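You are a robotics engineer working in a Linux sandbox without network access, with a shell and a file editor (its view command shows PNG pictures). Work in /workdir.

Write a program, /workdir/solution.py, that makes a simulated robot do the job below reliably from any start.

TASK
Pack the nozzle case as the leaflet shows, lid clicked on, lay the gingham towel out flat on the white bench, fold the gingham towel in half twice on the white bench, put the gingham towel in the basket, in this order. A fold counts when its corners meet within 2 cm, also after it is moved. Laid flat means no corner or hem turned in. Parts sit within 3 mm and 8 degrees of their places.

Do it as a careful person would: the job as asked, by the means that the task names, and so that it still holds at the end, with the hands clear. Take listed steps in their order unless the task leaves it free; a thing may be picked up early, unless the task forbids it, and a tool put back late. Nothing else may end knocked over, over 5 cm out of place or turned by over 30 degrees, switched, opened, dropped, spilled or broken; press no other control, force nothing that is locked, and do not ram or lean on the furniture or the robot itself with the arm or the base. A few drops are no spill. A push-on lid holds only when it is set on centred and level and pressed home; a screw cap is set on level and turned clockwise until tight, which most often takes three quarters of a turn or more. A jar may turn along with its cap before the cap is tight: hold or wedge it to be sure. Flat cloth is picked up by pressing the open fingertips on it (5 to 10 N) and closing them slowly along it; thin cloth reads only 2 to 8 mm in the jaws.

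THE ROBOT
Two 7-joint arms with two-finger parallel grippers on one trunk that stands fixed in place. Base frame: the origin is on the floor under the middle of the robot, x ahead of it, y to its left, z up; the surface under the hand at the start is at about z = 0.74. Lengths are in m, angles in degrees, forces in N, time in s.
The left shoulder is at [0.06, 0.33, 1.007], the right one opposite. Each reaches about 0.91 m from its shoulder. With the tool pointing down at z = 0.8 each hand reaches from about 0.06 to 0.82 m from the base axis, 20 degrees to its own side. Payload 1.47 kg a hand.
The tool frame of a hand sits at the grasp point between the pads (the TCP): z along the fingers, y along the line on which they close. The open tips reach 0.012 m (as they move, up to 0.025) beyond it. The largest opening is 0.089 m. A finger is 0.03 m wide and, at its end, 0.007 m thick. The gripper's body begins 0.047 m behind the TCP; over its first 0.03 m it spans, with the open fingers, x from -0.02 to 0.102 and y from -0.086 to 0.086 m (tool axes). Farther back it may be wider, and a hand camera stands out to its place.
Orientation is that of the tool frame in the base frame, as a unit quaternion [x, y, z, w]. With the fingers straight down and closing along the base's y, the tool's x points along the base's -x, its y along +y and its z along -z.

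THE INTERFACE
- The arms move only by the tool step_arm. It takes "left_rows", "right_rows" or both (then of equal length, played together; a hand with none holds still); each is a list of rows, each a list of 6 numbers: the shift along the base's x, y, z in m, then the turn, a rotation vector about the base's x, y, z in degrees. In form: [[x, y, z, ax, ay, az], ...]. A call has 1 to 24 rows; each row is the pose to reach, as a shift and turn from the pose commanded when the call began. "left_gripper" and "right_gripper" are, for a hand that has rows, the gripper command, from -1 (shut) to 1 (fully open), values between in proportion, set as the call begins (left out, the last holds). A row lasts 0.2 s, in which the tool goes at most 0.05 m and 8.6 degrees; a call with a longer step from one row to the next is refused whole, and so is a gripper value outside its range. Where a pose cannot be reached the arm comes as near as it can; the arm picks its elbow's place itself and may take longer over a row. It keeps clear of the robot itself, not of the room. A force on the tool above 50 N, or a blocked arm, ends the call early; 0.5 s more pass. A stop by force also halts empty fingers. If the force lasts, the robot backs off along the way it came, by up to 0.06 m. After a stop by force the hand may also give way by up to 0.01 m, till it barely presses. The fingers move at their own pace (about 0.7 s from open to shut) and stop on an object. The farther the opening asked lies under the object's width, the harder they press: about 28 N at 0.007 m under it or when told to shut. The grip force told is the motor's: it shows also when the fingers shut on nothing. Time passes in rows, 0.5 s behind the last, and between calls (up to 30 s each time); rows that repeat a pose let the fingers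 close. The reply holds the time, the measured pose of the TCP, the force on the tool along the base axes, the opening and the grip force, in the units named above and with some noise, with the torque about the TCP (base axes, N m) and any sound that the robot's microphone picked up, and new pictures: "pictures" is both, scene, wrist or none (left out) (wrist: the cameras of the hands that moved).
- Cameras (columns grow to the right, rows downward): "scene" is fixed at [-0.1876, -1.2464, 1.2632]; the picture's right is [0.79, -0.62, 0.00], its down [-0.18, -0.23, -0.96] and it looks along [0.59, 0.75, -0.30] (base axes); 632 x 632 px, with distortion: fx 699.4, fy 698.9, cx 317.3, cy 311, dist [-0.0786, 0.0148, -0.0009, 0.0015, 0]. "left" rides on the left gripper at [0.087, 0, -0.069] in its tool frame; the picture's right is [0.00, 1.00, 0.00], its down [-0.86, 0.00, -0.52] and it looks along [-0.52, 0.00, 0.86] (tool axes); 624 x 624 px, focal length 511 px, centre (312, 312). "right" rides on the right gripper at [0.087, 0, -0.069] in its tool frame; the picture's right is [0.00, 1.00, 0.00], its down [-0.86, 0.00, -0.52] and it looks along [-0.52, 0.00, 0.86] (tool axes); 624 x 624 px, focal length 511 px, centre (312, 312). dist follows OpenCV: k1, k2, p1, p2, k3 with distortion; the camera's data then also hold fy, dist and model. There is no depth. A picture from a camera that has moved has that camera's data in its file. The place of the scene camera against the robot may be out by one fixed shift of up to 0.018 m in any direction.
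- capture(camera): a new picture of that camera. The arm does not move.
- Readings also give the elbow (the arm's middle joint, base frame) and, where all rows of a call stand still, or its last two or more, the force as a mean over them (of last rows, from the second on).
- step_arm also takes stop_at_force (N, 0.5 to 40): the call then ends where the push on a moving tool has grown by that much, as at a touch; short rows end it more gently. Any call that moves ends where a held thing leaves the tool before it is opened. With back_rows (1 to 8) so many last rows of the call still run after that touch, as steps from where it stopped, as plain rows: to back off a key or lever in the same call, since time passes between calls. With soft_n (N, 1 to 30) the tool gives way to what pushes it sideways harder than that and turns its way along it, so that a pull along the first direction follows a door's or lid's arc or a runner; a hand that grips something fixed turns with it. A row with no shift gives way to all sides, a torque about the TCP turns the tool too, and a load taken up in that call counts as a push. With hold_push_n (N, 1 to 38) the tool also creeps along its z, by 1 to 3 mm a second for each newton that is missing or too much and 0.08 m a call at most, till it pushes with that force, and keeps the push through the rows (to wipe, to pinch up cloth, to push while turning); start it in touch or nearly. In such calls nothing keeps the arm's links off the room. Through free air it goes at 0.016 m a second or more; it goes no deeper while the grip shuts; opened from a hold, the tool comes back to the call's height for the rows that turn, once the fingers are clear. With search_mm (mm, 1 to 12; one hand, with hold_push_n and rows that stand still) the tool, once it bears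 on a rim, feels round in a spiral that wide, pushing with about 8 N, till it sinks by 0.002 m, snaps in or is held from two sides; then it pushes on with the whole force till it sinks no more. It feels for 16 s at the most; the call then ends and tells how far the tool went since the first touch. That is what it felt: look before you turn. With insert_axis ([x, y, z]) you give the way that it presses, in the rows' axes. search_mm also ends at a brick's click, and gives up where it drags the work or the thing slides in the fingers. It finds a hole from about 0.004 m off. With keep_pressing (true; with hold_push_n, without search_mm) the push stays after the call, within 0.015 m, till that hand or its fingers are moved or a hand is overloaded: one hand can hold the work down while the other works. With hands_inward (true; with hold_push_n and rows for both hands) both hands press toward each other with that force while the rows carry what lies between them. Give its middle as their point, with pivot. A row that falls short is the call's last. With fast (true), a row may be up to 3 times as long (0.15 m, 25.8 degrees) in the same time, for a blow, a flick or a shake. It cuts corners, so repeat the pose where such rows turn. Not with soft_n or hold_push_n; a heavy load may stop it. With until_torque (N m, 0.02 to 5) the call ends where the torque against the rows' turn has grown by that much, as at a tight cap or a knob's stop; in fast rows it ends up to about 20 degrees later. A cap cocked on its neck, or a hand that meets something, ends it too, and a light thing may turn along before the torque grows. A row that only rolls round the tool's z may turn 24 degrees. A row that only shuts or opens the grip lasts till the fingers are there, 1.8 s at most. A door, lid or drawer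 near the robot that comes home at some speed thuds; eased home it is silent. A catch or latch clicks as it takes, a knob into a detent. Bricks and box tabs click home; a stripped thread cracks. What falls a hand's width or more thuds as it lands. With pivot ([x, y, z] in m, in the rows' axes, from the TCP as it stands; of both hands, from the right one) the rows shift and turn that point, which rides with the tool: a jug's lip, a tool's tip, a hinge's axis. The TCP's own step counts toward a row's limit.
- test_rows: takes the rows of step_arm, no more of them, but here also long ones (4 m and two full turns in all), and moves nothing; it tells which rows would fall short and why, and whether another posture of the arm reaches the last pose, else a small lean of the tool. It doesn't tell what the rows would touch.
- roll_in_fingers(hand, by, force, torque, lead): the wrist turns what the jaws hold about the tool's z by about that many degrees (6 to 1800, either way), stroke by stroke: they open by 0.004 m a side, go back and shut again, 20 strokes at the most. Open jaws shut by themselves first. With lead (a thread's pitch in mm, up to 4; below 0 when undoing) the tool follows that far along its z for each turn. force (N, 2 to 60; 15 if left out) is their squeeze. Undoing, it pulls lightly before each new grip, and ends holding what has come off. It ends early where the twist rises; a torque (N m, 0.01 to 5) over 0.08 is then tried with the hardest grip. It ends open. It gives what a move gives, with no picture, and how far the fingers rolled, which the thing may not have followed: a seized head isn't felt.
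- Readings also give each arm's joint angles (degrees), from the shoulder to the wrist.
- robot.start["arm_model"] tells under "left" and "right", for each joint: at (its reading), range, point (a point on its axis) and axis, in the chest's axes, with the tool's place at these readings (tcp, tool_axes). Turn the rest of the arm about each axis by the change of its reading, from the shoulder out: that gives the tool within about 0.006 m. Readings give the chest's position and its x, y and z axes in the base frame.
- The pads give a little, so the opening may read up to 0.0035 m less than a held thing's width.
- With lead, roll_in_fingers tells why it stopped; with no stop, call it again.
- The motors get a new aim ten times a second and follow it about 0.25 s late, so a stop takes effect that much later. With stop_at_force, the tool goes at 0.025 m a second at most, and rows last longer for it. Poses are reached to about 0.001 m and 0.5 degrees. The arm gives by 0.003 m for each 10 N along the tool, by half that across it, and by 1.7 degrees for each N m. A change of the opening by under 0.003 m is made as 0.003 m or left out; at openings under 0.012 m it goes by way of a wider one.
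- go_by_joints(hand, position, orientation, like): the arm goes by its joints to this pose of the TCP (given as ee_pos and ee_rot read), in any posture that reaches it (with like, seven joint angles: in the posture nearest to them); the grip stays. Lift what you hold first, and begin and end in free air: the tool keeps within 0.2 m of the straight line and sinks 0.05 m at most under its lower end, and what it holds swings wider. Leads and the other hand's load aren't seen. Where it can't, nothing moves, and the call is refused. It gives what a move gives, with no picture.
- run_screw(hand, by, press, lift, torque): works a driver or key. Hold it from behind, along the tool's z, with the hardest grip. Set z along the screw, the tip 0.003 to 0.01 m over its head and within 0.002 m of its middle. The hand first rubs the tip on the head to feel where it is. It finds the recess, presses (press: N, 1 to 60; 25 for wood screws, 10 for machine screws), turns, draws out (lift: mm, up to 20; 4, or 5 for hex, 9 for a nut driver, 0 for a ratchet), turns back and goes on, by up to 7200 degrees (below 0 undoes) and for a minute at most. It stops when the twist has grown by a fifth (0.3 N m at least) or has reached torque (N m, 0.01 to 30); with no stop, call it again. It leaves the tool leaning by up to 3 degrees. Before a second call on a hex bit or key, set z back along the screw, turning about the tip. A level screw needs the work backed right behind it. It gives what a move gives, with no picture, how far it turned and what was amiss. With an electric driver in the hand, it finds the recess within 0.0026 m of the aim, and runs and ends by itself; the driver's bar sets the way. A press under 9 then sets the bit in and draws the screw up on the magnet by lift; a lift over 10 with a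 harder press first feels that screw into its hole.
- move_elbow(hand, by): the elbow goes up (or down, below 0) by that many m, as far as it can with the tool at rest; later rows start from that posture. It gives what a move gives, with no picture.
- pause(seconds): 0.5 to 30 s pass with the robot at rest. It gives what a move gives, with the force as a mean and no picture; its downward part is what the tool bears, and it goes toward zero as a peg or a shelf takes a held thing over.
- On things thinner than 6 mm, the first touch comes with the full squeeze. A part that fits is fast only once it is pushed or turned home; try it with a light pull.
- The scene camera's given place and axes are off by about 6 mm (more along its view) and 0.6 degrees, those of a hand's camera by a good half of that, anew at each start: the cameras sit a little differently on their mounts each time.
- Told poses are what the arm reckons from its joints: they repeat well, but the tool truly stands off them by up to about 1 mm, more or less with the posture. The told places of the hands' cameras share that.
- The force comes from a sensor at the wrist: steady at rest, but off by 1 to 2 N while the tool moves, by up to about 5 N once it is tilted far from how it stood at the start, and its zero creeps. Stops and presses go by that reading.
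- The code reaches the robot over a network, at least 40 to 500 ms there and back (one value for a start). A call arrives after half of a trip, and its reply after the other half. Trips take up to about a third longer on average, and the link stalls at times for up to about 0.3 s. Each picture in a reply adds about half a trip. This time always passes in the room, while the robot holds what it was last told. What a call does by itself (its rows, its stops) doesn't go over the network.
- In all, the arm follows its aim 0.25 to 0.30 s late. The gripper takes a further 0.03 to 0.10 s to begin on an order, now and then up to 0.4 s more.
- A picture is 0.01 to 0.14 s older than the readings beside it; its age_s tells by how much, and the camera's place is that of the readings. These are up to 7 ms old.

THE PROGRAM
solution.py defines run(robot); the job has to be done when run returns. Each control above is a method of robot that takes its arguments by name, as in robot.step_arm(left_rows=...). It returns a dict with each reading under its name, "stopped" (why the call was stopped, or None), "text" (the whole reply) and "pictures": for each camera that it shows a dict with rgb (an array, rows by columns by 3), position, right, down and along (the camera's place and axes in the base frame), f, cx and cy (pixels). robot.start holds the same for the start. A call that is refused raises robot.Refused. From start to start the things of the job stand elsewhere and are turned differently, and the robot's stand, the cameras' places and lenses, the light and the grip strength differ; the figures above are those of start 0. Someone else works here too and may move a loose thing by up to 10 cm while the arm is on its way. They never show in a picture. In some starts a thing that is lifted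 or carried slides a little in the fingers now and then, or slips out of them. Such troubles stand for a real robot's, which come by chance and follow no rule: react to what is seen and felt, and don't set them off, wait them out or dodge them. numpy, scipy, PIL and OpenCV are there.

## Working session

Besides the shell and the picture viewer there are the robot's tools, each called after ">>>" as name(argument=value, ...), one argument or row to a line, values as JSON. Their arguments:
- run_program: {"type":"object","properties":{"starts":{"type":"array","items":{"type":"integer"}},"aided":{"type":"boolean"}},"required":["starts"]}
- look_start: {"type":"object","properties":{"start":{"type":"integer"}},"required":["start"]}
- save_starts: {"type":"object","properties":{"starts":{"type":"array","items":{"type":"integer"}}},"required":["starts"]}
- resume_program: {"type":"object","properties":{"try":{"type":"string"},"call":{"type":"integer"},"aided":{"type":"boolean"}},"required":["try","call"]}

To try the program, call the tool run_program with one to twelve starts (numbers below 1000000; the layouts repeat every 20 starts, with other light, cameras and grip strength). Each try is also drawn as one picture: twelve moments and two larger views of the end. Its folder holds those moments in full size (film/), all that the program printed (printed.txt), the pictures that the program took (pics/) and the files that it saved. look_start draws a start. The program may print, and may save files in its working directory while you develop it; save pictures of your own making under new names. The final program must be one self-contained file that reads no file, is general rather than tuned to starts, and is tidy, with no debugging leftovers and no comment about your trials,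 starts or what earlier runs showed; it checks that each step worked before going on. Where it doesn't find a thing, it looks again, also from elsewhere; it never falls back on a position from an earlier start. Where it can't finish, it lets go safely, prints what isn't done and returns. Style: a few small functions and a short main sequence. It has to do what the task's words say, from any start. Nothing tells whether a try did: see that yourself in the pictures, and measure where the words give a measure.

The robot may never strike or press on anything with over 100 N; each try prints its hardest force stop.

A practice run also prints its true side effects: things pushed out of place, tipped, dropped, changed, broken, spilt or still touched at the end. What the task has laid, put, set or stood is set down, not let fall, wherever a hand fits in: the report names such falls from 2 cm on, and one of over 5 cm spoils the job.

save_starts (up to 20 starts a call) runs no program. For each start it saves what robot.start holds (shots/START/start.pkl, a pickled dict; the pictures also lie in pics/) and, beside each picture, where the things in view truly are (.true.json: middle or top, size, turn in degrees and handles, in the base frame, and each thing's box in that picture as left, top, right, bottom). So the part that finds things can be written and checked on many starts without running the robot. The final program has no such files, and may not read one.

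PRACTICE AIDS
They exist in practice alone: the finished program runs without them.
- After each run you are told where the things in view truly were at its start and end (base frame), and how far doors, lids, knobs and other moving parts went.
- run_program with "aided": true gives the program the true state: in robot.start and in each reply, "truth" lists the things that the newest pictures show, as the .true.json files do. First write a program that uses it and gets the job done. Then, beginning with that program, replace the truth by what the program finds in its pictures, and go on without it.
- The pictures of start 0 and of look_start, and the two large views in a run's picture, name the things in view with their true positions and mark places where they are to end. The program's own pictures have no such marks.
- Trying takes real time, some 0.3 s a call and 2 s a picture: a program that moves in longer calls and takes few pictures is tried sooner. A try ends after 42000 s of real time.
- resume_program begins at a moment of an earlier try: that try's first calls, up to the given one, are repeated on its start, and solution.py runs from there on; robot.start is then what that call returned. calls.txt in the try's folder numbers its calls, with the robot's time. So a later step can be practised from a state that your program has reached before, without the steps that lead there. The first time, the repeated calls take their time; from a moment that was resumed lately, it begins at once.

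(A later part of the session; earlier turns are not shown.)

```bash
cd /workdir && cat src/e_towel.py
```

```text
# ---------------------------------------------------------------- handling cloth; a grip holds each hand's fingertip pose

FINGER, CLOTH = 0.0245, BENCH + 0.005
OUTER = {"left": 1, "right": -1}
NEAR, FAR = 1, -1
AHEAD, ASIDE = np.eye(2)
TIP = {"left": (-0.001, -0.013), "right": (0.003, 0.008)}


def by_tips(hand, p, lift=0.0):
    """The pose of the TCP that puts the fingertips at a pose, or that much short of it."""
    tips = p[:3] - rotation(p).apply([0, 0, lift])
    q = leaned(hand, np.r_[tips - rotation(p).apply([0, 0, FINGER]), p[3:]])
    return np.r_[tips - rotation(q).apply([0, 0, FINGER]), q[3:]]


def leaning(grip, lean, way):
    """The grip with the wrists leaned ahead of the fingertips along a way."""
    return {hand: np.r_[p[:4], lean * unit(heading(-way) - p[3])] for hand, p in grip.items()}


def reach(arms, grip, lifts, **options):
    return arms.move({hand: [by_tips(hand, p, lift) for lift in lifts] for hand, p in grip.items()}, **options)


def middle_of(grip):
    return np.mean(list(grip.values()), 0)[:2]


def carry(arms, grip, stops, **options):
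    """Moves the hands as one through stops: x, y and z of their middle, and its turn. Returns the new grip."""
    middle = np.mean(list(grip.values()), 0)[:3]
    way = np.array([np.r_[middle, 0], *stops])
    way = np.vstack([np.linspace(a, b, int(abs(b[3] - a[3]) / 14) + 2)[1:] for a, b in zip(way, way[1:])])
    turns = Rotation.from_euler("z", way[:, 3:], degrees=True)
    paths = {hand: np.c_[way[:, :3] + turns.apply(p[:3] - middle), way[:, 3] + p[3], np.tile(p[4:], (len(way), 1))]
             for hand, p in grip.items()}
    arms.move({hand: [by_tips(hand, p) for p in path] for hand, path in paths.items()}, **options)
    return {hand: path[-1] for hand, path in paths.items()}


def overview(arms, bench):
    """The left hand's view of the whole free space, with the right hand out of its way."""
    arms.move({"left": overhead("left", (bench.front + 0.11, bench.middle), 1.3),
               "right": pose((max(bench.front + 0.12, 0.4), bench.middle - 0.46), 0.92)}, width=WIDE)
    arms.raise_elbow()
    return arms.look("left")


def survey(arms, bench):
    """A view of the towel and its shape; the left hand then comes down well ahead of its shoulder."""
    view = overview(arms, bench)
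    shape = towel_shape(view)
    if shape is None:
        shape, view = look_around(arms, (bench.front + 0.2, bench.middle), 0.5, towel_shape, "towel", "left")
    arms.move({"left": pose((max(bench.front + 0.2, 0.44), bench.middle + 0.15), 0.95)})
    return view, shape


def find_bench(arms):
    bench = Bench(0.3, 0.05, 0.25)
    for _ in range(4):
        guess, bench = bench, free_bench(overview(arms, bench))
        if bench is None:
            bench = look_around(arms, np.add(guess[:2], [0.2, 0]), 0.5, free_bench, "towel", "left")[0]
        if np.abs(np.subtract(guess, bench)[:2]).max() < 0.03:
            break
    return bench


def hover(arms, grip, width, shift_of):
    """Brings the open hands over their spots and corrects these by a close look."""
    reach(arms, grip, [0.08], width=width)
    arms.hold(grip, pictures="wrist")
    for hand, p in grip.items():
        shift = shift_of(hand, arms.view(hand))
        if shift is None:
            raise Setback("the towel is not where it was seen")
        p[:2] += shift


def touch_down(arms, grip, **options):
    """Lowers the fingertips gently; tells whether they got down without meeting anything."""
    reach(arms, grip, [0.047], **options)
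    reach(arms, grip, [0], step=0.005, stop_at_force=4)
    return max(arms.at(hand)[2] - p[2] for hand, p in grip.items()) < FINGER + 0.012


def pinch(arms, grip, width, push=6):
    """Presses the open fingertips on the cloth and slowly draws it up between them; tells whether both hold it."""
    if not touch_down(arms, grip):
        raise Setback("something is in the way")
    arms.hold(grip, rows=3, hold_push_n=push)
    for step in [*np.arange(width - 0.012, 0.0115, -0.012), 0]:
        arms.hold(grip, rows=1 if step else 2, hold_push_n=push, width=step)
    return min(arms.opening(hand) for hand in grip) > 0.001


def release(arms, grip, width=0.028):
    arms.hold(grip, width=width)
    arms.move({hand: by_tips(hand, p, 0.025) + np.outer([0, 0.045], np.eye(6)[2]) for hand, p in grip.items()})


def lift_clear(arms):
    arms.hold(BOTH, width=0.04)
    arms.move({hand: np.r_[arms.at(hand)[:2], max(arms.at(hand)[2], 0.87), arms.at(hand)[3:]] for hand in BOTH})


def put_down(arms, bench):
    """Draws whatever cloth still hangs from the hands down onto the bench and lets go of it."""
    grip = {hand: arms.at(hand) for hand in BOTH if 0.0005 < arms.opening(hand) < 0.015 and arms.at(hand)[2] > BENCH + 0.06}
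    if len(grip) == 1:
        (hand,), (other,) = grip, set(BOTH) - set(grip)
        arms.move({other: pose((max(bench.front + 0.12, 0.4), bench.middle + 0.42 * OUTER[other]), 1.0)}, width=0.04)
        way = [(0.24, 0.0, 1.3), (0.24, -0.17, 1.26), (0.12, 0.16, 0.85), (0.1, 0.19, 0.78)]
        arms.move({hand: [pose((bench.front + x, bench.middle + y * OUTER[hand]), z) for x, y, z in way]}, step=0.04)
    elif grip:
        apart = np.abs(grip["left"] - grip["right"])
        way, length = (-AHEAD, 0.285) if apart[1] > apart[0] else (ASIDE, 0.2)
        lay(arms, grip, length, [bench.front + 0.18, bench.middle] + 0.42 * length * way, way)
    lift_clear(arms)


def stretch(arms, grip):
    """Moves the hands apart till the edge between them is just taut."""
    def pull():
        arms.hold(BOTH, rows=3)
        return (arms.last["right_contact_force"][1] - arms.last["left_contact_force"][1]) / 2

    def spaced(gap):
        return {hand: np.r_[p[0], middle_of(grip)[1] + OUTER[hand] * gap / 2, p[2:]] for hand, p in grip.items()}
    slack = pull()
    reach(arms, spaced(0.48), [0], step=0.01, stop_at_force=3)
    gap = arms.at("left")[1] - arms.at("right")[1]
    while pull() - slack > 1.2 and gap > 0.2:
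        gap -= 0.008
        reach(arms, spaced(gap), [0])
    return spaced(gap)


def lay(arms, grip, length, end, way, turn=0.0, drag=0.02, height=0.007):
    """Lands the foot of the hanging cloth and draws it out flat along a way, the hands ending at end."""
    grip = carry(arms, grip, [(*end - (length + drag + 0.05) * way, BENCH + length + 0.03, turn)], step=0.04, rest=2)
    stops = [(length + drag - 0.02, length - 0.015), (0.04, height + 0.018), (0, height)]
    return carry(arms, grip, [(*end - back * way, BENCH + up, 0) for back, up in stops], step=0.04)


# ---------------------------------------------------------------- spreading and folding the towel

def hem(shape, side):
    """The near or far hem: its corner for each hand, and its turn."""
    left, right = shape.corners[[0, 1] if side == NEAR else [3, 2]]
    return {"left": left, "right": right}, heading(left - right) - 90


def inside(bench, shape, side, across, along):
    """A grip that closes across the hem, inside both of its corners and clear of what stands beside them."""
    corners, turn = hem(shape, side)
    grip = {}
    for hand, corner in corners.items():
        inset = max(along, OUTER[hand] * (corner[1] - bench.middle) - bench.half + 0.018)
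        spot = corner + side * across * unit(turn) - OUTER[hand] * inset * unit(turn + 90)
        grip[hand] = pose(spot, CLOTH, 180 - 90 * OUTER[hand] + turn)
    return grip


def flaw(shape, side):
    """How much is turned in along the near or far hem."""
    first = 0 if side == NEAR else 2
    return max(shape.blunt[first:first + 2].max(), (TOWEL[0] - shape.sides[first]) / 3)


def is_flat(shape):
    return max(flaw(shape, NEAR), flaw(shape, FAR)) < 0.014 and shape.sides[[1, 3]].min() > 0.295 and shape.area > 0.97


def spread(arms, bench, shape, side, flip):
    """Hangs the towel from the corners of a hem and lays it down, turned over or not; returns where that hem ends."""
    corners, turn = hem(shape, side)
    grip, heaped = inside(bench, shape, side, 0.01, 0.01), shape.area < 0.6
    if heaped:
        grip, turn = {hand: pose(corner + TIP[hand], CLOTH) for hand, corner in corners.items()}, 0
    hover(arms, grip, 0.04, lambda hand, view: corner_shift(view, corners[hand], turn + OUTER[hand] * (90 + 45 * side)))
    if not pinch(arms, grip, 0.04):
        raise Setback("missed a corner")
    gap = np.linalg.norm(grip["left"][:2] - grip["right"][:2]) - 0.02
    high = {hand: pose((bench.front + 0.22, bench.middle + OUTER[hand] * gap / 2), 1.075, p[3] - turn, -15 * heaped)
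            for hand, p in grip.items()}
    arms.move({hand: [by_tips(hand, grip[hand], 0.05), by_tips(hand, high[hand])] for hand in BOTH})
    grip = stretch(arms, high)
    bunched = (0.45 - grip["left"][1] + grip["right"][1]) * np.sign(arms.opening("right") - arms.opening("left"))
    way = side if flip else -side
    end = (bench.front + (0.325 if way > 0 else 0.055), bench.middle + np.clip(0.42 * bunched, -0.033, 0.033))
    release(arms, lay(arms, grip, 0.285, np.array(end), way * AHEAD))
    return -way


def centre(arms, bench, shape):
    """Slides the towel back to the middle if its far hem is too close to what stands behind; returns its shape."""
    off = np.array([bench.front + 0.345 - shape.corners[:, 0].max(), bench.middle - shape.corners[:, 1].mean()])
    if off[0] > -0.012:
        return shape
    if not touch_down(arms, inside(bench, shape, NEAR, 0.05, 0.08), width=0):
        raise Setback("something is in the way")
    arms.hold(BOTH, rows=3, hold_push_n=5)
    arms.move({hand: arms.at(hand) + np.r_[off, 0, 0, 0, 0] for hand in BOTH}, step=0.012, hold_push_n=5)
    arms.rise(BOTH, 0.08)
    return survey(arms, bench)[1]


def iron(arms, bench, shape, side):
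    """Strokes the corners of a hem outwards, just over the cloth, and presses them flat."""
    ends = inside(bench, shape, side, 0.0, 0.009)
    if touch_down(arms, inside(bench, shape, side, 0.06, 0.03), width=0):
        reach(arms, ends, [-0.001], step=0.015)
        arms.hold(BOTH, rows=4, hold_push_n=8)
    arms.rise(BOTH, 0.075)


def uncurl(arms, shape, side):
    """Arches the corners of a hem between the fingers, which takes any upward curl out of them."""
    corners, turn = hem(shape, side)
    out = {hand: OUTER[hand] * (90 + 45 * side) for hand in BOTH}
    grip = {hand: pose(corners[hand] - 0.024 * unit(turn + out[hand]), CLOTH, 180 + turn - out[hand]) for hand in BOTH}
    hover(arms, grip, 0.044, lambda hand, view: corner_shift(view, corners[hand], turn + out[hand]))
    if touch_down(arms, grip):
        for width in (0.044, 0.034, 0.024, 0.044):
            arms.hold(BOTH, rows=3, hold_push_n=6, width=width)
    reach(arms, grip, [0.08])


def smooth(arms, bench, shape, held):
    for side in (held, -held):
        if side == held or flaw(shape, side) > 0.012:
            iron(arms, bench, shape, side)
    shape = centre(arms, bench, survey(arms, bench)[1])
    for side in V['uncurl']:
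        uncurl(arms, shape, side)


def flatten(arms, bench):
    """Spreads the towel till it lies flat; a hem that comes out tucked under is brought on top by turning it over."""
    held, next_step = FAR, "spread"
    for _ in range(10):
        shape = survey(arms, bench)[1]
        if next_step == "check" and is_flat(shape):
            return
        step, next_step = next_step, "spread"
        try:
            if step == "smooth" and shape.area > 0.95:
                smooth(arms, bench, shape, held)
                next_step = "check"
            else:
                flip = shape.area < 0.6 or flaw(shape, -held) > max(0.02, flaw(shape, held))
                side = NEAR if shape.area < 0.6 else held if flip else -held
                held = spread(arms, bench, centre(arms, bench, shape) if side == FAR else shape, side, flip)
                next_step = "spread" if flip else "smooth"
        except Setback:
            put_down(arms, bench)
            next_step = step
    raise Setback("the towel does not lie flat")


def lift_middle(arms, view, shape, layers, yaws):
    """Lifts the towel along its middle with a far and a near hand (yaws, in this order), so that it hangs double."""
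    near, far = middle_line(shape)
    turn, length, width = heading(far - near), TOWEL[layers - 1] / 2 - 0.02, 0.03 + 0.01 * layers
    spots = far - (0.024, 0.03)[layers - 1] * unit(turn), near + (0.024, 0.018)[layers - 1] * unit(turn)
    grip = {hand: pose(spot, CLOTH, yaw + turn) for (hand, yaw), spot in zip(yaws.items(), spots)}
    reach(arms, {hand: p + [0, 0.12 * OUTER[hand], 0, 0, 0, 0] for hand, p in grip.items()}, [0.13], width=width)
    hover(arms, grip, width, lambda hand, close: weave_shift(close, view, grip[hand][:2]))
    if not pinch(arms, grip, width, 8):
        arms.hold(BOTH, rows=3, hold_push_n=8, width=width)
        reach(arms, grip, [0.07])
        stand_aside(arms, grip)
        raise Setback("missed the towel")
    here = middle_of(grip)
    return carry(arms, grip, [(*here, CLOTH + 0.02, 0), (*here, BENCH + length + 0.035, -turn)], step=0.035), length


def stand_aside(arms, grip):
    reach(arms, {hand: p * [1, 1, 1, 1, 0, 0] + [0, 0.1 * OUTER[hand], 0, 0, 0, 0] for hand, p in grip.items()}, [0.12])


def fold_once(arms, bench, view, shape):
    """Folds the towel across its length, turns it a quarter and lays it down with the crease near."""
    side = V['side'] or (1 if bench.middle > 0.04 else -1)
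    grip, length = lift_middle(arms, view, shape, 1, {hand: 180 - 90 * (OUTER[hand] + side) for hand in BOTH[::side]})
    end = np.array([np.clip(0.4, bench.front + 0.06, bench.front + 0.08), np.clip(0, bench.middle - 0.07, bench.middle + 0.07)])
    grip = carry(arms, grip, [(bench.front + 0.22, end[1], BENCH + length + 0.035, 90 * side)], step=0.035)
    grip = lay(arms, leaning(grip, V['lean1'], -AHEAD), length, end, -AHEAD, drag=0.02, height=V['h1'])
    release(arms, grip, 0.02)
    stand_aside(arms, grip)


def fold_again(arms, bench, view, shape):
    """Folds the towel again and lays it down with the new crease to the left, flat at its open end only."""
    grip, length = lift_middle(arms, view, shape, 2, {"left": 180, "right": 180})
    for hand, lean, rise in zip(BOTH, V['lean2'], (1, -1)):
        grip.update(leaning({hand: grip[hand] + [0, 0, rise * V['dz'], 0, 0, 0]}, lean, ASIDE))
    grip = lay(arms, grip, length, np.array([bench.front + 0.19, bench.middle + 0.02]), ASIDE, drag=0.05, height=V['h2'])
    release(arms, grip, 0.02)
    stand_aside(arms, grip)


def folds_in(shape):
    """How often the towel is folded, going by its sides; None if it is neither flat nor neatly folded."""
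    for folds, size in enumerate([TOWEL, TOWEL[::-1] / [1, 2], TOWEL[::-1] / 2]):
        if np.abs(shape.sides - np.tile(size, 2)).max() < 0.03:
            return folds


def fold_twice(arms, bench):
    for _ in range(7):
        view, shape = survey(arms, bench)
        folds = folds_in(shape)
        if folds == 2:
            return
        if folds is None:
            flatten(arms, bench)
            continue
        try:
            (fold_once, fold_again)[folds](arms, bench, view, shape)
        except Setback:
            put_down(arms, bench)
    raise Setback("the folds do not come out right")


def take_crease(arms, shape):
    """Takes the raised crease of the folded towel by its middle, without pressing on the layers."""
    near, far = shape.corners[[0, 3]]
    spot, turn = near + V['share'] * (far - near), heading(far - near)
    grip = leaning({"left": pose(spot - V['inset'] * unit(turn + 90), BENCH, 180 + turn)}, V['relean'], unit(turn + 90))
    hover(arms, grip, 0.046, lambda hand, view: edge_shift(view, spot, turn + 90))
    for width in (0.046, 0.03, 0.015, 0):
        grip["left"][2] = BENCH + max(V['low'], (width / 2 + 0.007) * np.sin(np.radians(V['relean'])) + 0.002)
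        if width > 0.04:
            touch_down(arms, grip)
        else:
            reach(arms, grip, [0], width=width, rest=1)
    if arms.opening("left") < 0.001:
        release(arms, grip, 0.046)
        raise Setback("missed the crease")
    return grip


def to_basket(arms, grip, basket):
    """Draws the folded towel by its crease low over the basket's rim and lays it on the bottom."""
    way, turn = unit(basket[2] + 90), basket[2] + 180 - grip["left"][3]
    middle = basket[:2] + (V['share'] - 0.5) * TOWEL[0] / 2 * unit(basket[2])
    grip = carry(arms, leaning(grip, 0, way), [(*middle_of(grip), BENCH + 0.02, 0), (*middle - 0.23 * way, BENCH + 0.03, turn)], step=0.025)
    stops = [(-0.15, 0.1), (-0.04, 0.1), (0.045, 0.035), (0.055, V['h3'])]
    release(arms, carry(arms, grip, [(*middle + along * way, BENCH + up, 0) for along, up in stops], step=0.02))


def stow(arms, bench):
    """Brings the folded towel into the basket and looks whether it lies within the rim."""
    for _ in range(4):
        arms.hold(LEFT, width=WIDE)
        basket, view = look_around(arms, (bench.front + 0.17, bench.middle + 0.39), 0.52, find_basket, "basket", "left")
        if lies_in(towel_shape(view, BENCH + 0.012), basket):
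            return
        shape = survey(arms, bench)[1]
        if folds_in(shape) != 2:
            raise Setback("the towel does not lie folded on the bench or in the basket")
        try:
            to_basket(arms, take_crease(arms, shape), basket)
        except Setback:
            lift_clear(arms)
    raise Setback("the towel does not come along")
```

```bash
cd /workdir && cat src/d_see.py && cat m_log.py m_full.py devhook.py build.py
```

```text
# ---------------------------------------------------------------- seeing the bench, the towel and the basket

TOWEL = np.array([0.473, 0.312])
BASKET, RIM = np.array([0.231, 0.306]), 0.785
Bench = namedtuple("Bench", "front middle half")


def disc(mm):
    return cv2.getStructuringElement(cv2.MORPH_ELLIPSE, (2 * mm + 1, 2 * mm + 1))


class Plan:
    """A view redrawn from straight above, one pixel a millimetre, with x down the rows."""

    def __init__(self, view, centre=None, half=(300, 330), z=BENCH + 0.002):
        self.origin = (view.position[:2] + [0.04, 0] if centre is None else centre) - np.array(half) / 1000
        points = at_height(self.origin + np.mgrid[:2 * half[0] + 1, :2 * half[1] + 1].transpose(1, 2, 0) / 1000, z)
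        white = np.median(view.rgb[view.grey > np.percentile(view.grey, 85)], 0)
        rgb = cv2.remap(view.rgb / white, np.float32(view.project(points)), None, cv2.INTER_LINEAR, borderValue=(0.7,) * 3)
        red, green, blue = np.log(cv2.GaussianBlur(rgb, (0, 0), 1) + 0.06).transpose(2, 0, 1)
        self.grey, self.brown = (red + green + blue) / 3, green - blue
        self.pink = np.minimum(red - green, (red + 2 * blue) / 3 - green + 0.03)

    def towel(self):
        red = cv2.dilate(cv2.erode(np.uint8(self.pink > 0.26), disc(1)), disc(22))
        return cv2.morphologyEx(red * (self.pink > 0.075), cv2.MORPH_CLOSE, disc(14))

    def outline(self, mask):
        """The outline of the largest patch of a mask, in the base frame; None if there is none to speak of."""
        outlines = cv2.findContours(np.uint8(mask), cv2.RETR_EXTERNAL, cv2.CHAIN_APPROX_NONE)[0]
        outlines = [outline for outline in outlines if cv2.contourArea(outline) > 0.01 * mask.size]
        return self.origin + max(outlines, key=cv2.contourArea)[:, 0, ::-1] / 1000 if outlines else None


def free_bench(view):
    """The bench's front edge, and the middle and half the width of the free space around the towel, or None."""
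    plan = Plan(view)
    towel = plan.towel()
    if plan.outline(towel) is None:
        return None
    middle = int(np.nonzero(towel)[1].mean())
    profile = np.median(np.exp(plan.grey[:, max(middle - 120, 0):middle + 120]), 1)
    front = np.argmax(profile[6:350] - profile[:344]) + 3
    grey = cv2.GaussianBlur(plan.grey, (0, 0), 1)
    edges = (np.abs(2 * grey - np.roll(grey, 4, 1) - np.roll(grey, -4, 1)) > 0.12) > cv2.dilate(towel, disc(25))
    taken = np.r_[0, np.flatnonzero(edges[front + 40:front + 340].sum(0) > 8), len(grey.T)]
    right, left = plan.origin[1] + np.array([taken[taken <= middle].max(), taken[taken > middle].min()]) / 1000
    return Bench(plan.origin[0] + front / 1000, (left + right) / 2, (left - right) / 2)


def find_basket(view):
    """The middle of the basket and the heading of its length; None unless all of it is seen."""
    plan = Plan(view, z=RIM)
    outline = plan.outline(cv2.morphologyEx(np.uint8(plan.brown > 0.2), cv2.MORPH_OPEN, disc(2)))
    if outline is not None:
        centre, size, angle = cv2.minAreaRect(np.float32(outline))
        if np.all(np.abs(np.sort(size) - BASKET) < 0.015):
            return np.r_[centre, wrap(angle + 90 * (size[0] < size[1]), period=180)]


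Shape = namedtuple("Shape", "outline corners sides blunt area")


def towel_shape(view, z=BENCH + 0.002):
    """The towel's corners (near left, near right, far right, far left), the sides after them and how blunt they are."""
    plan = Plan(view, z=z)
    outline = plan.outline(plan.towel())
    if outline is None:
        return None
    outwards = wrap(cv2.minAreaRect(np.float32(outline))[2], period=90) + np.array([135, 225, 315, 45])
    corners = outline[np.argmax(outline @ unit(outwards).T, 0)]
    blunt = []
    for corner, outward in zip(corners, outwards):
        around = outline[np.linalg.norm(outline - corner, axis=1) < 0.06] - corner
        blunt.append((around @ unit(outward + np.array([-45, 45])).T).max(0).sum() / np.sqrt(2))
    sides = np.linalg.norm(np.roll(corners, -1, 0) - corners, axis=1)
    return Shape(outline, corners, sides, np.array(blunt), cv2.contourArea(np.float32(outline)) / TOWEL.prod())


def lies_in(shape, basket):
    if shape is None or shape.area < 0.2:
        return False
    return np.all(np.abs((shape.outline - basket[:2]) @ unit(basket[2] + np.array([90, 0])).T) < BASKET / 2)


def middle_line(shape):
    """The near and far ends of the line half way between the towel's left and right sides."""
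    near, far = shape.corners[:2].mean(0), shape.corners[2:].mean(0)
    axes, length = unit(heading(far - near) + np.array([0, 90])), np.linalg.norm(far - near)
    local = (shape.outline - near) @ axes.T
    local = local[np.abs(local[:, 0] / length - 0.5) < 0.4]
    line = np.mean([np.polyfit(*local[local[:, 1] * side > 0].T, 1) for side in (-1, 1)], 0)
    return [near + np.array([along, np.polyval(line, along)]) @ axes for along in (0, length)]


def corner_shift(close, corner, outward):
    """How far a corner of the towel lies off its expected place in a close view; None if it is not there."""
    plan = Plan(close, corner, (60, 60))
    outline = plan.outline(plan.towel())
    if outline is not None:
        out = (outline - corner) @ unit(outward) - np.maximum(np.linalg.norm(outline - corner, axis=1) - 0.03, 0) / 2
        shift = outline[out > out.max() - 0.0015].mean(0) - corner
        return shift if np.linalg.norm(shift) < 0.025 else None


def edge_shift(close, spot, outward):
    """How far the edge of the folded towel lies beyond a spot in a close view; None if it is not there."""
    plan = Plan(close, spot, (40, 60), BENCH + 0.012)
    outline = plan.outline(plan.towel())
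    if outline is not None:
        out, along = ((outline - spot) @ unit(outward + np.array([0, 90])).T).T
        shift = out[np.abs(along) < 0.015].max(initial=-1)
        return shift * unit(outward) if abs(shift) < 0.025 else None


def weave_shift(close, far, spot):
    """How far the checks at a spot of a far view lie off it in a close view; None unless the two agree."""
    fit = cv2.matchTemplate(Plan(close, spot, (41, 41)).pink, Plan(far, spot, (30, 30)).pink, cv2.TM_CCOEFF_NORMED)
    return (np.array(np.unravel_index(fit.argmax(), fit.shape)) - 11) / 1000 if fit.max() > 0.7 else None


trace('free_bench','find_basket','weave_shift','corner_shift','edge_shift','touch_down')
TAG=['start']; STAGE=['']
_survey=survey
def survey(arms,bench):
    view,s=_survey(arms,bench)
    log('STATE',TAG[0],np.round(s.sides*1000).astype(int).tolist(),np.round(s.blunt*1000).astype(int).tolist(),'%.3f'%s.area); return view,s
def after(name,tag=None,state=None):
    f=globals()[name]
    def g(arms,*a,**k):
        if state: TAG[0]=state(*a)
        try: r=f(arms,*a,**k)
        except Setback as e: log('MISS',name,e); TAG[0]+='miss'; raise
        if name=='stretch': log('GAP %.0f'%((r['left'][1]-r['right'][1])*1000))
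        if tag and STAGE[0]: scene(arms,tag+STAGE[0])
        return r
    globals()[name]=g
after('pinch','pinched'); after('lay','laid'); after('stretch'); after('take_crease','pinched')
after('spread',state=lambda b,s,side,flip:f'spread{"nf"[int(flip)]}{side}'); after('iron',state=lambda *a:'wiped'); after('uncurl',state=lambda *a:'flat')
after('fold_once',state=lambda *a:'fold1'); after('fold_again',state=lambda *a:'fold2'); after('centre')
_carry=carry
def carry(arms,grip,stops,**o):
    r=_carry(arms,grip,stops,**o)
    if STAGE[0] and (o.get('rest') or STAGE[0]=='3'): scene(arms,'hang'+STAGE[0])
    return r

def stage(name,tag):
    f=globals()[name]
    def g(arms,*a,**k):
        STAGE[0]=tag; log('STEP',name,arms.last['time_s'])
        try: return f(arms,*a,**k)
        except Exception as e: log('SETBACK',name,repr(e)[:150]); raise
    globals()[name]=g
for n,t in (('pack_nozzles',''),('close_lid',''),('flatten',''),('fold_once','1'),('fold_again','2'),('stow','3'),('stand_down',''),('put_down','')): stage(n,t)
trace('find_box','pick_nozzle','held_foot','set_nozzle','empty_pegs','pick_lid','press_lid','align_lid')
_to_basket=to_basket
def to_basket(arms,*a):
    log('   w0.000 hold_push  o%.1f'%(arms.opening('left')*1000)); log('SCENE x_pinched3'); _to_basket(arms,*a)
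_lies_in=lies_in
def lies_in(s,b):
    r=_lies_in(s,b)
    if r: log('STATE basket',np.round(s.sides*1000).astype(int).tolist())
    return r
trace('free_bench','find_basket','weave_shift','corner_shift','edge_shift','touch_down')
TAG=['start']; STAGE=['']
_survey=survey
def survey(arms,bench):
    view,s=_survey(arms,bench)
    log('STATE',TAG[0],np.round(s.sides*1000).astype(int).tolist(),np.round(s.blunt*1000).astype(int).tolist(),'%.3f'%s.area); return view,s
def after(name,tag=None,state=None):
    f=globals()[name]
    def g(arms,*a,**k):
        if state: TAG[0]=state(*a)
        try: r=f(arms,*a,**k)
        except Setback as e: log('MISS',name,e); TAG[0]+='miss'; raise
        if name=='stretch': log('GAP %.0f'%((r['left'][1]-r['right'][1])*1000))
        if tag and STAGE[0]: scene(arms,tag+STAGE[0])
        return r
    globals()[name]=g
after('pinch','pinched'); after('lay','laid'); after('stretch'); after('take_crease','pinched')
after('spread',state=lambda b,s,side,flip:f'spread{"nf"[int(flip)]}{side}'); after('iron',state=lambda *a:'wiped'); after('uncurl',state=lambda *a:'flat')
after('fold_once',state=lambda *a:'fold1'); after('fold_again',state=lambda *a:'fold2'); after('centre')
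_carry=carry
def carry(arms,grip,stops,**o):
    r=_carry(arms,grip,stops,**o)
    if STAGE[0] and (o.get('rest') or STAGE[0]=='3'): scene(arms,'hang'+STAGE[0])
    return r

def stage(name,tag):
    f=globals()[name]
    def g(arms,*a,**k):
        STAGE[0]=tag; log('STEP',name,arms.last['time_s'])
        try: return f(arms,*a,**k)
        except Exception as e: log('SETBACK',name,repr(e)[:150]); raise
    globals()[name]=g
for n,t in (('pack_nozzles',''),('close_lid',''),('flatten',''),('fold_once','1'),('fold_again','2'),('stow','3'),('stand_down',''),('put_down','')): stage(n,t)
trace('find_box','pick_nozzle','held_foot','set_nozzle','empty_pegs','pick_lid','press_lid','align_lid')
_to_basket=to_basket
def to_basket(arms,*a):
    log('   w0.000 hold_push  o%.1f'%(arms.opening('left')*1000)); log('SCENE x_pinched3'); _to_basket(arms,*a)
_lies_in=lies_in
def lies_in(s,b):
    r=_lies_in(s,b)
    if r: log('STATE basket',np.round(s.sides*1000).astype(int).tolist())
    return r
ORDER=[906,907,918,913,914,912,916,904,910,902,901,911]
v=ORDER.index(START) if START in ORDER else 0
V=dict(lean2=[(60,15),(68,30),(60,40),(68,45)][v%4],uncurl=[(FAR,),(FAR,NEAR)][v//2%2 if v%8<4 else 1-v//2%2],side=0,lean1=55,h1=0.015,dz=[.005,.004,.003,.003][v%4],h2=[.013,.015,.015,.016][v%4],share=0.45,inset=0.011,relean=20,low=0.006,h3=0.015)
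log('VAR',{k:str(V[k]).replace(',','') for k in ('lean2','uncurl')})
import pickle, os, time, builtins
np.set_printoptions(precision=4, suppress=True, linewidth=200)
START=int(os.getcwd().split('start')[-1].split('_')[0]) if 'start' in os.getcwd() else -1
T0=time.time(); _log=open('log.txt','a'); _n=[0]; TRUTH={}
def log(*a):
    _log.write(' '.join(str(x) for x in a)+'\n'); _log.flush()
def short(x):
    if isinstance(x,(Arms,View)): return ''
    if hasattr(x,'_fields') and hasattr(x,'name'): return x.name
    if isinstance(x,(tuple,list)): return '('+' '.join(short(y) for y in x)+')'
    if isinstance(x,dict): return '{'+' '.join(k[0]+':'+short(y) for k,y in x.items())+'}'
    if isinstance(x,np.ndarray) and x.size>16: return 'arr'
    if isinstance(x,float): return '%.4f'%x
    if callable(x): return ''
    return str(x).replace('\n','')
def trace(*names):
    for name in names:
        def wrapf(f,name=name):
            def g(*a,**k):
                try: r=f(*a,**k)
                except Exception as e: log('  !',name,short(a),'RAISED',repr(e)[:200]); raise
                log('  >',name,short(a)[:150],'=',short(r)[:300]); return r
            return g
        globals()[name]=wrapf(globals()[name])
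_look=Arms.look
def save(self,cam,p,tag):
    _n[0]+=1; name=f'{_n[0]:03d}_{cam}_{tag}'; q=dict(p); rgb=q.pop('rgb'); cv2.imwrite(name+'.png',rgb[...,::-1])
    q['last']={k:x for k,x in self.last.items() if k not in('pictures','truth','text','arm_model')}; q['mount']=self.mount.get(cam); return name,q
def look(self,hand):
    import sys
    v=_look(self,hand); fr=sys._getframe(1)
    name,q=save(self,hand,self.last['pictures'][hand],fr.f_code.co_name.replace('<','').replace('>','')); q['truth']=self.last.get('truth'); pickle.dump(q,open(name+'.pkl','wb'))
    log('LOOK',name,'t=',self.last['time_s'],'real=%.0f'%(time.time()-T0),'mountq %.2f'%self.mount[hand][1]); logtruth(q['truth'])
    return v
Arms.look=look
def scene(self,tag):
    r=self.robot.capture(camera='scene'); name,q=save(self,'scene',r['pictures']['scene'],tag); q['truth']=r.get('truth'); pickle.dump(q,open(name+'.pkl','wb')); log('SCENE',name); logtruth(q['truth'])
def logtruth(T):
    for t in T or []:
        if t['name']=='gingham towel':
            s=str(t['own_corners'])+' top %s open %s'%(t['top_z'],t['lies_open'])
            if TRUTH.get('towel')!=s: TRUTH['towel']=s; log('     TRUE towel',s)
        elif 'nozzle' in t['name'] and 'leaflet' not in t['name']:
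            key=(t['name'],)+tuple(np.round(np.array(t['centre'])/0.004).astype(int))
            if key not in TRUTH: TRUTH[key]=1; log('     TRUE',t['name'],t['centre'],t['yaw'],'tilt',t['tilt'],t['foot_top_z'])
_play=Arms.play
def play(self,rows,width=None,**o):
    try: return _play(self,rows,width,**o)
    finally:
        l=self.last
        if 'pictures' not in o: log('   ',l['time_s'],*[f"{h[0]}{np.round(self.at(h),4).tolist()[:3]}y{self.at(h)[3]:.0f} F{l[h+'_contact_force']} o{l[h+'_opening']*1000:.1f} e{np.round(l[h+'_elbow'],2).tolist()}" for h in rows],'' if width is None else 'w%.3f'%width,o or '',('STOP '+l['stopped'][:110]) if l['stopped'] else '',*[x for x in l['text'].split('\n') if x.startswith('heard') or 'leant' in x])
Arms.play=play
import sys,glob
# usage: build.py [dev_main.py]  -> solution.py
src=''.join(open(f).read() for f in sorted(glob.glob('/workdir/src/[a-y]_*.py')))
if len(sys.argv)>1:
    src+=(open('/workdir/src/z_main.py').read() if glob.glob('/workdir/src/z_main.py') else '')+'\n'+open('/workdir/devhook.py').read()+'\n'+open(sys.argv[1]).read()
else: src+=open('/workdir/src/z_main.py').read()
open('/workdir/solution.py','w').write(src); compile(src,'solution.py','exec'); print(len(src.split('\n')),'lines')
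```

```bash
cd /workdir && cat src/c_case.py
```

```text
# ---------------------------------------------------------------- seeing the case, its lid and the nozzles

TRAY, PLATE, CARRY = 0.744, 0.756, 0.85
Box = namedtuple("Box", "name size height tints contrast")
CASE = Box("nozzle case", np.array([0.057, 0.158]), 0.006, (0.33, 0.26), 0.45)
LID = Box("lid", np.array([0.056, 0.157]), 0.051, (0.06, 0.1, 0.14), 0.13)
Nozzle = namedtuple("Nozzle", "name height tip grip width row")
LARGE = Nozzle("large nozzle", 0.0325, 0.0063, 0.034, 0.0212, 0.0115)
SMALL = Nozzle("small nozzle", 0.0302, 0.0026, 0.032, 0.015, -0.014)
PEGS = [(kind, along) for kind in (LARGE, SMALL) for along in np.arange(1.5, -2, -1) * 0.0372]


def tealness(view):
    red, green, blue = cv2.GaussianBlur(view.rgb, (0, 0), 0.8).transpose(2, 0, 1) + 12
    teal = np.log((green + blue) / (2 * red))
    return teal - np.percentile(teal[view.grey > np.median(view.grey)], 30)


def box_sides(view, teal, box, places, full, foot=TRAY):
    """How clearly each side of a box shows (0 to 1), for each of its places (x, y, heading)."""
    normal = np.array([[1, 0], [-1, 0], [0, 1], [0, -1]])[:, None]
    rim = (normal + np.abs(normal[..., ::-1]) * np.linspace(-0.85, 0.85, 10)[:, None]) * box.size / 2
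    axes = np.stack([unit(places[:, 2]), unit(places[:, 2] + 90)], 1)[:, None]
    rim, normal = places[:, None, None, :2] + rim @ axes, normal @ axes
    z = foot + box.height * (((view.position[:2] - rim) * normal).sum(-1) < 0)
    seen, drop = view.sees(at_height(rim, z), 4), 0
    for d in (0.0005, 0.0015, 0.004):
        inner, outer = (view.sample(teal, at_height(rim + s * d * normal, z)) for s in (-1, 1))
        drop += np.clip((inner - outer) / full, -1, 1) / 3
    return (drop * seen).sum(-1) / np.maximum(seen.sum(-1), 5)


def fit_box(view, box, guess, span=0.012, full=None):
    """The place of a box near a guess, or None unless a long side and an end show clearly."""
    teal, full = tealness(view), full or box.contrast
    place, _ = search(lambda p: box_sides(view, teal, box, p, full).sum(1), guess, np.array([span, span, 6]), steps=9)
    sides = box_sides(view, teal, box, place[None], full)[0]
    return place if min(sides[:2].max(), sides[2:].max()) > 0.45 else None


def find_box(view, box):
    """The place of the case (strong teal) or of the lid (pale teal); None if it is not seen."""
    teal = cv2.GaussianBlur(tealness(view), (0, 0), 1.5)
    if box is LID:
        teal *= 1 - cv2.dilate(cv2.erode(np.uint8(teal > 0.33), np.ones((7, 7))), np.ones((15, 15)))
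    for tint in box.tints:
        _, blobs, stats, _ = cv2.connectedComponentsWithStats(np.uint8(teal > tint))
        for blob in np.flatnonzero(stats[1:, cv2.CC_STAT_AREA] > 600) + 1:
            spots = view.on_plane(np.argwhere(blobs == blob)[:, ::-1], TRAY + box.height / 2)
            centre, size, angle = cv2.minAreaRect(np.float32(spots))
            if np.all(np.abs(np.log(np.sort(size) / box.size)) < 0.35 + 5 * box.height):
                place = fit_box(view, box, np.r_[centre, wrap(angle + 90 * (size[0] > size[1]), period=180)])
                if place is not None:
                    return place


def tip_score(view, kind, feet):
    """How much the picture looks like an upright nozzle on each foot: a dark hole in a crisp, lone ring."""
    light = np.log(view.grey + 10)
    detail = np.minimum(np.abs(light - cv2.GaussianBlur(light, (0, 0), 2)) / 0.12, 1)
    around = at_height(unit(np.arange(0, 360, 22.5)), 0.0)

    def ring(image, radius):
        return view.sample(image, feet[:, None] + around * radius + [0, 0, kind.height])
    wall = np.maximum(ring(light, kind.tip), ring(light, kind.tip + 0.002))
    dark = np.sort(np.clip((wall - ring(light, 0.4 * kind.tip).mean(1, keepdims=True)) / 0.35, -1, 1))[:, :6]
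    crisp = ring(detail, kind.tip) + 0.5 * ring(detail, 0.7 * kind.tip) - ring(detail, kind.tip + 0.003)
    return dark.mean(1) + crisp.mean(1) - 0.3 * ring(light, kind.tip + 0.003).std(1)


def fit_nozzle(view, kind, guess, span, foot=TRAY):
    return search(lambda xy: tip_score(view, kind, at_height(xy, foot)), guess, span, int(span / 0.0005) | 5, 2)


def loose_nozzle(view, kind, case, not_at):
    """The clearest nozzle of a kind that stands beside the case, or None."""
    spots = view.on_plane(np.mgrid[24:600:2, 24:600:2].reshape(2, -1).T, TRAY + kind.height)
    local = (spots - case[:2]) @ unit(case[2] + np.array([0, 90])).T
    free = np.any(np.abs(local) > CASE.size / 2 + 0.01, 1)
    for spot in not_at:
        free &= np.linalg.norm(spots - spot, axis=1) > 0.008
    scores = tip_score(view, kind, at_height(spots[free], TRAY))
    return spots[free][np.argmax(scores)] if scores.max() > 1.3 else None


def peg_at(case, kind, along):
    return case[:2] + kind.row * unit(case[2]) + along * unit(case[2] + 90)


def empty_pegs(view, case):
    return [(kind, along) for kind, along in PEGS
            if fit_nozzle(view, kind, peg_at(case, kind, along), 0.002, PLATE)[1] < 1.55]


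# ---------------------------------------------------------------- packing the case

def look_around(arms, near, height, finder, what, hand="right"):
    """Looks down at a point, then from around it, till the finder sees what it is after."""
    for shift in [(0, 0), (-0.08, 0.1), (-0.08, -0.1), (0.08, -0.1), (0.08, 0.1)]:
        try:
            arms.move({hand: overhead(hand, np.add(near[:2], shift), BENCH + height)})
        except Setback:
            continue
        view = arms.look(hand)
        found = finder(view)
        if found is not None:
            return found, view
    raise Setback(f"cannot see the {what}")


def survey_case(arms, near):
    """Finds the case again and looks at it from straight above."""
    for _ in range(3):
        aim = near[:2] - [0.06, 0]
        near, view = look_around(arms, aim, 0.33, lambda v: find_box(v, CASE), CASE.name)
        if np.linalg.norm(view.position[:2] - near[:2]) < 0.09:
            break
    return near, view


def pick_nozzle(arms, kind, spot, yaw):
    """Takes the nozzle seen at a spot; returns where it stood, or None if it is not there."""
    for _ in range(3):
        arms.move({"right": pose(spot, 0.835, yaw)}, width=kind.width + 0.013)
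        spot, score = fit_nozzle(arms.look("right"), kind, spot, 0.012)
        if score < 1.5:
            return None
        if np.linalg.norm(spot - arms.at("right")[:2]) < 0.004:
            break
    arms.move({"right": pose(spot, 0.808, yaw)})
    if not arms.move({"right": pose(spot, TRAY + kind.grip, yaw)}, step=0.005, stop_at_force=5):
        arms.hold(RIGHT, width=0)
    taken = abs(arms.opening("right") - kind.width) < 0.003
    if not taken:
        arms.hold(RIGHT, width=kind.width + 0.013)
    arms.move({"right": pose(spot, CARRY, yaw)})
    return spot if taken else None


def held_foot(arms, view, kind):
    """Where the held nozzle's foot is, from the TCP; the cone reads thinner as it slides down."""
    if arms.opening("right") < kind.width - 0.008:
        raise Setback(f"the {kind.name} slipped out")
    here, slides = arms.at("right"), np.linspace(-0.014, 0.014, 57)
    feet = at_height(slides[:, None] * unit(here[3]), 2.4 * (arms.opening("right") - kind.width) - kind.grip)
    tips, around = here[:3] + feet[:, None] + [0, 0, kind.height], at_height(unit(np.arange(0, 360, 11.25)), 0.0)
    inner, ring, outer = (view.sample(np.log(view.grey + 10), tips + around * (kind.tip + r)) for r in (-6e-4, 0, 6e-4))
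    best = np.argmax(np.minimum(np.abs(inner - ring) + np.abs(outer - ring), 0.5).mean(1))
    return feet[best] * ([1, 1, 1] if abs(slides[best]) > 0.0035 else [0, 0, 1])


def set_nozzle(arms, xy, z, foot):
    """Lowers the held nozzle till it touches; tells how far above z its foot stopped."""
    yaw = arms.at("right")[3]
    arms.move({"right": pose(xy - foot[:2], z + 0.025 - foot[2], yaw)})
    arms.move({"right": pose(xy - foot[:2], z - 0.007 - foot[2], yaw)}, step=0.005, stop_at_force=3)
    return arms.at("right")[2] + foot[2] - z


def let_go(arms, hands, by=0.008, height=0.06):
    arms.hold(hands, width=max(arms.opening(hand) for hand in hands) + by)
    arms.rise(hands, height)


def stand_down(arms):
    """Stands whatever the right hand holds down where it is and lifts the hand clear."""
    here = arms.at("right")
    if arms.last["right_gripper_force"] > 5 and arms.opening("right") > 0.005:
        arms.move({"right": pose(here[:2], TRAY + 0.02, here[3])}, step=0.005, stop_at_force=4)
    let_go(arms, RIGHT)


def seat_nozzle(arms, kind, along, case, origin):
    """Carries the held nozzle to its peg; one that does not go on is put back where it stood."""
    for _ in range(4):
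        arms.move({"right": pose(peg_at(case, kind, along), CARRY, case[2] + 180)})
        view = arms.look("right")
        foot, seen = held_foot(arms, view, kind), fit_box(view, CASE, case)
        case = survey_case(arms, case)[0] if seen is None else seen
        if seen is not None and np.linalg.norm(peg_at(case, kind, along) - arms.at("right")[:2]) < 0.005:
            if set_nozzle(arms, peg_at(case, kind, along), PLATE, foot) < 0.011:
                return let_go(arms, RIGHT)
            arms.rise(RIGHT, 0.03)
    arms.move({"right": pose(origin, CARRY, case[2] + 180)})
    set_nozzle(arms, origin, TRAY, held_foot(arms, arms.look("right"), kind))
    let_go(arms, RIGHT)


def pack_nozzles(arms):
    """Fills the pegs in the leaflet's order, large nozzles first; returns the place of the case."""
    case, _ = look_around(arms, (0.5, -0.33), 0.5, lambda v: find_box(v, CASE), CASE.name)
    not_at = []
    for _ in range(16):
        arms.move({"right": overhead("right", case[:2] - [0.06, 0], BENCH + 0.33)}, width=WIDE)
        case, view = survey_case(arms, case)
        empty = empty_pegs(view, case)
        if not empty:
            return case
        kind, along = empty[0]
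        spot = loose_nozzle(view, kind, case, not_at)
        if spot is None:
            spot, _ = look_around(arms, case[:2] - 0.12 * unit(case[2]), 0.28,
                                  lambda v: loose_nozzle(v, kind, case, not_at), kind.name)
        origin = pick_nozzle(arms, kind, spot, case[2] + 180)
        if origin is None:
            not_at = not_at[-3:] + [spot]
        else:
            not_at = []
            seat_nozzle(arms, kind, along, case, origin)
    raise Setback("the nozzles do not all sit on their pegs")


def pick_lid(arms, lid, foot):
    """Takes the lid across its width, a little off its middle so that the camera sees its end."""
    yaw = wrap(lid[2] + 90, 150, 180)
    grip = lid[:2] - 0.005 * unit(yaw)
    arms.move({"right": [pose(grip, 0.85, yaw), pose(grip, foot + 0.08, yaw)]}, width=0.076)
    if not arms.move({"right": pose(grip, foot + 0.046, yaw)}, step=0.005, stop_at_force=5):
        arms.hold(RIGHT, width=0)
    taken = abs(arms.opening("right") - LID.size[0]) < 0.005
    if not taken:
        arms.hold(RIGHT, width=0.076)
    arms.move({"right": pose(grip, 0.86, yaw)})
    return taken


def align_lid(arms, case):
    """The pose that brings the held lid straight over the case."""
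    for _ in range(3):
        yaw = wrap(case[2] + 90, 150, 180)
        arms.move({"right": pose(case[:2] - 0.035 * unit(yaw), 0.86, yaw)})
        view, here = arms.look("right"), arms.at("right")
        if arms.opening("right") < LID.size[0] - 0.01:
            raise Setback("the lid slipped out")
        seen = fit_box(view, CASE, case, full=0.12)
        if seen is not None:
            slides = np.linspace(-0.007, 0.025, 129)
            places = at_height(here[:2] + slides[:, None] * unit(here[3]), here[3] - 90)
            end = box_sides(view, tealness(view), LID, places, 0.25, here[2] - 0.047)[:, 3]
            yaw = wrap(seen[2] + 90, yaw, 180)
            return pose(seen[:2] - (slides[np.argmax(end)] + 0.0015) * unit(yaw), 0.86, yaw), seen
        arms.move({"right": pose(here[:2], 0.95, yaw)})
        case = survey_case(arms, case)[0]
    raise Setback("lost sight of the case")


def press_lid(arms, case):
    """Presses the middle of the lid with shut fingertips; tells whether it is home."""
    yaw = arms.at("right")[3]
    arms.move({"right": pose(case[:2], 0.85, yaw)})
    arms.move({"right": pose(case[:2], 0.84, yaw)}, width=0, rest=3)
    arms.move({"right": pose(case[:2], 0.815, yaw)}, step=0.005, stop_at_force=4)
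    arms.hold(RIGHT, rows=10, hold_push_n=36)
    arms.hold(RIGHT, rows=5, hold_push_n=6)
    top = arms.at("right")[2] - 0.0245
    arms.move({"right": pose(case[:2], 0.87, yaw)})
    return top < TRAY + CASE.height + LID.height + 0.002


def close_lid(arms, case):
    case = survey_case(arms, case)[0]
    lid, foot = look_around(arms, case[:2] + 0.04 * unit(case[2]), 0.33, lambda v: find_box(v, LID), LID.name)[0], TRAY
    for _ in range(5):
        arms.move({"right": pose(lid[:2], 0.88, wrap(lid[2] + 90, 150, 180))}, width=WIDE)
        seen = fit_box(arms.look("right"), LID, lid) if foot == TRAY else lid
        if seen is None or not pick_lid(arms, seen, foot):
            lid = look_around(arms, lid, 0.33, lambda v: find_box(v, LID), LID.name)[0]
            continue
        over, case = align_lid(arms, case)
        arms.move({"right": [over, over - [0, 0, 0.045, 0, 0, 0]]}, step=0.025)
        arms.move({"right": over - [0, 0, 0.075, 0, 0, 0]}, step=0.003, stop_at_force=4)
        arms.hold(RIGHT, rows=4, hold_push_n=12)
        arms.hold(RIGHT, rows=2, hold_push_n=3)
        let_go(arms, RIGHT, by=0.015)
        if press_lid(arms, case):
            return
        lid, foot = case, PLATE
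    raise Setback("the lid does not click on")
```

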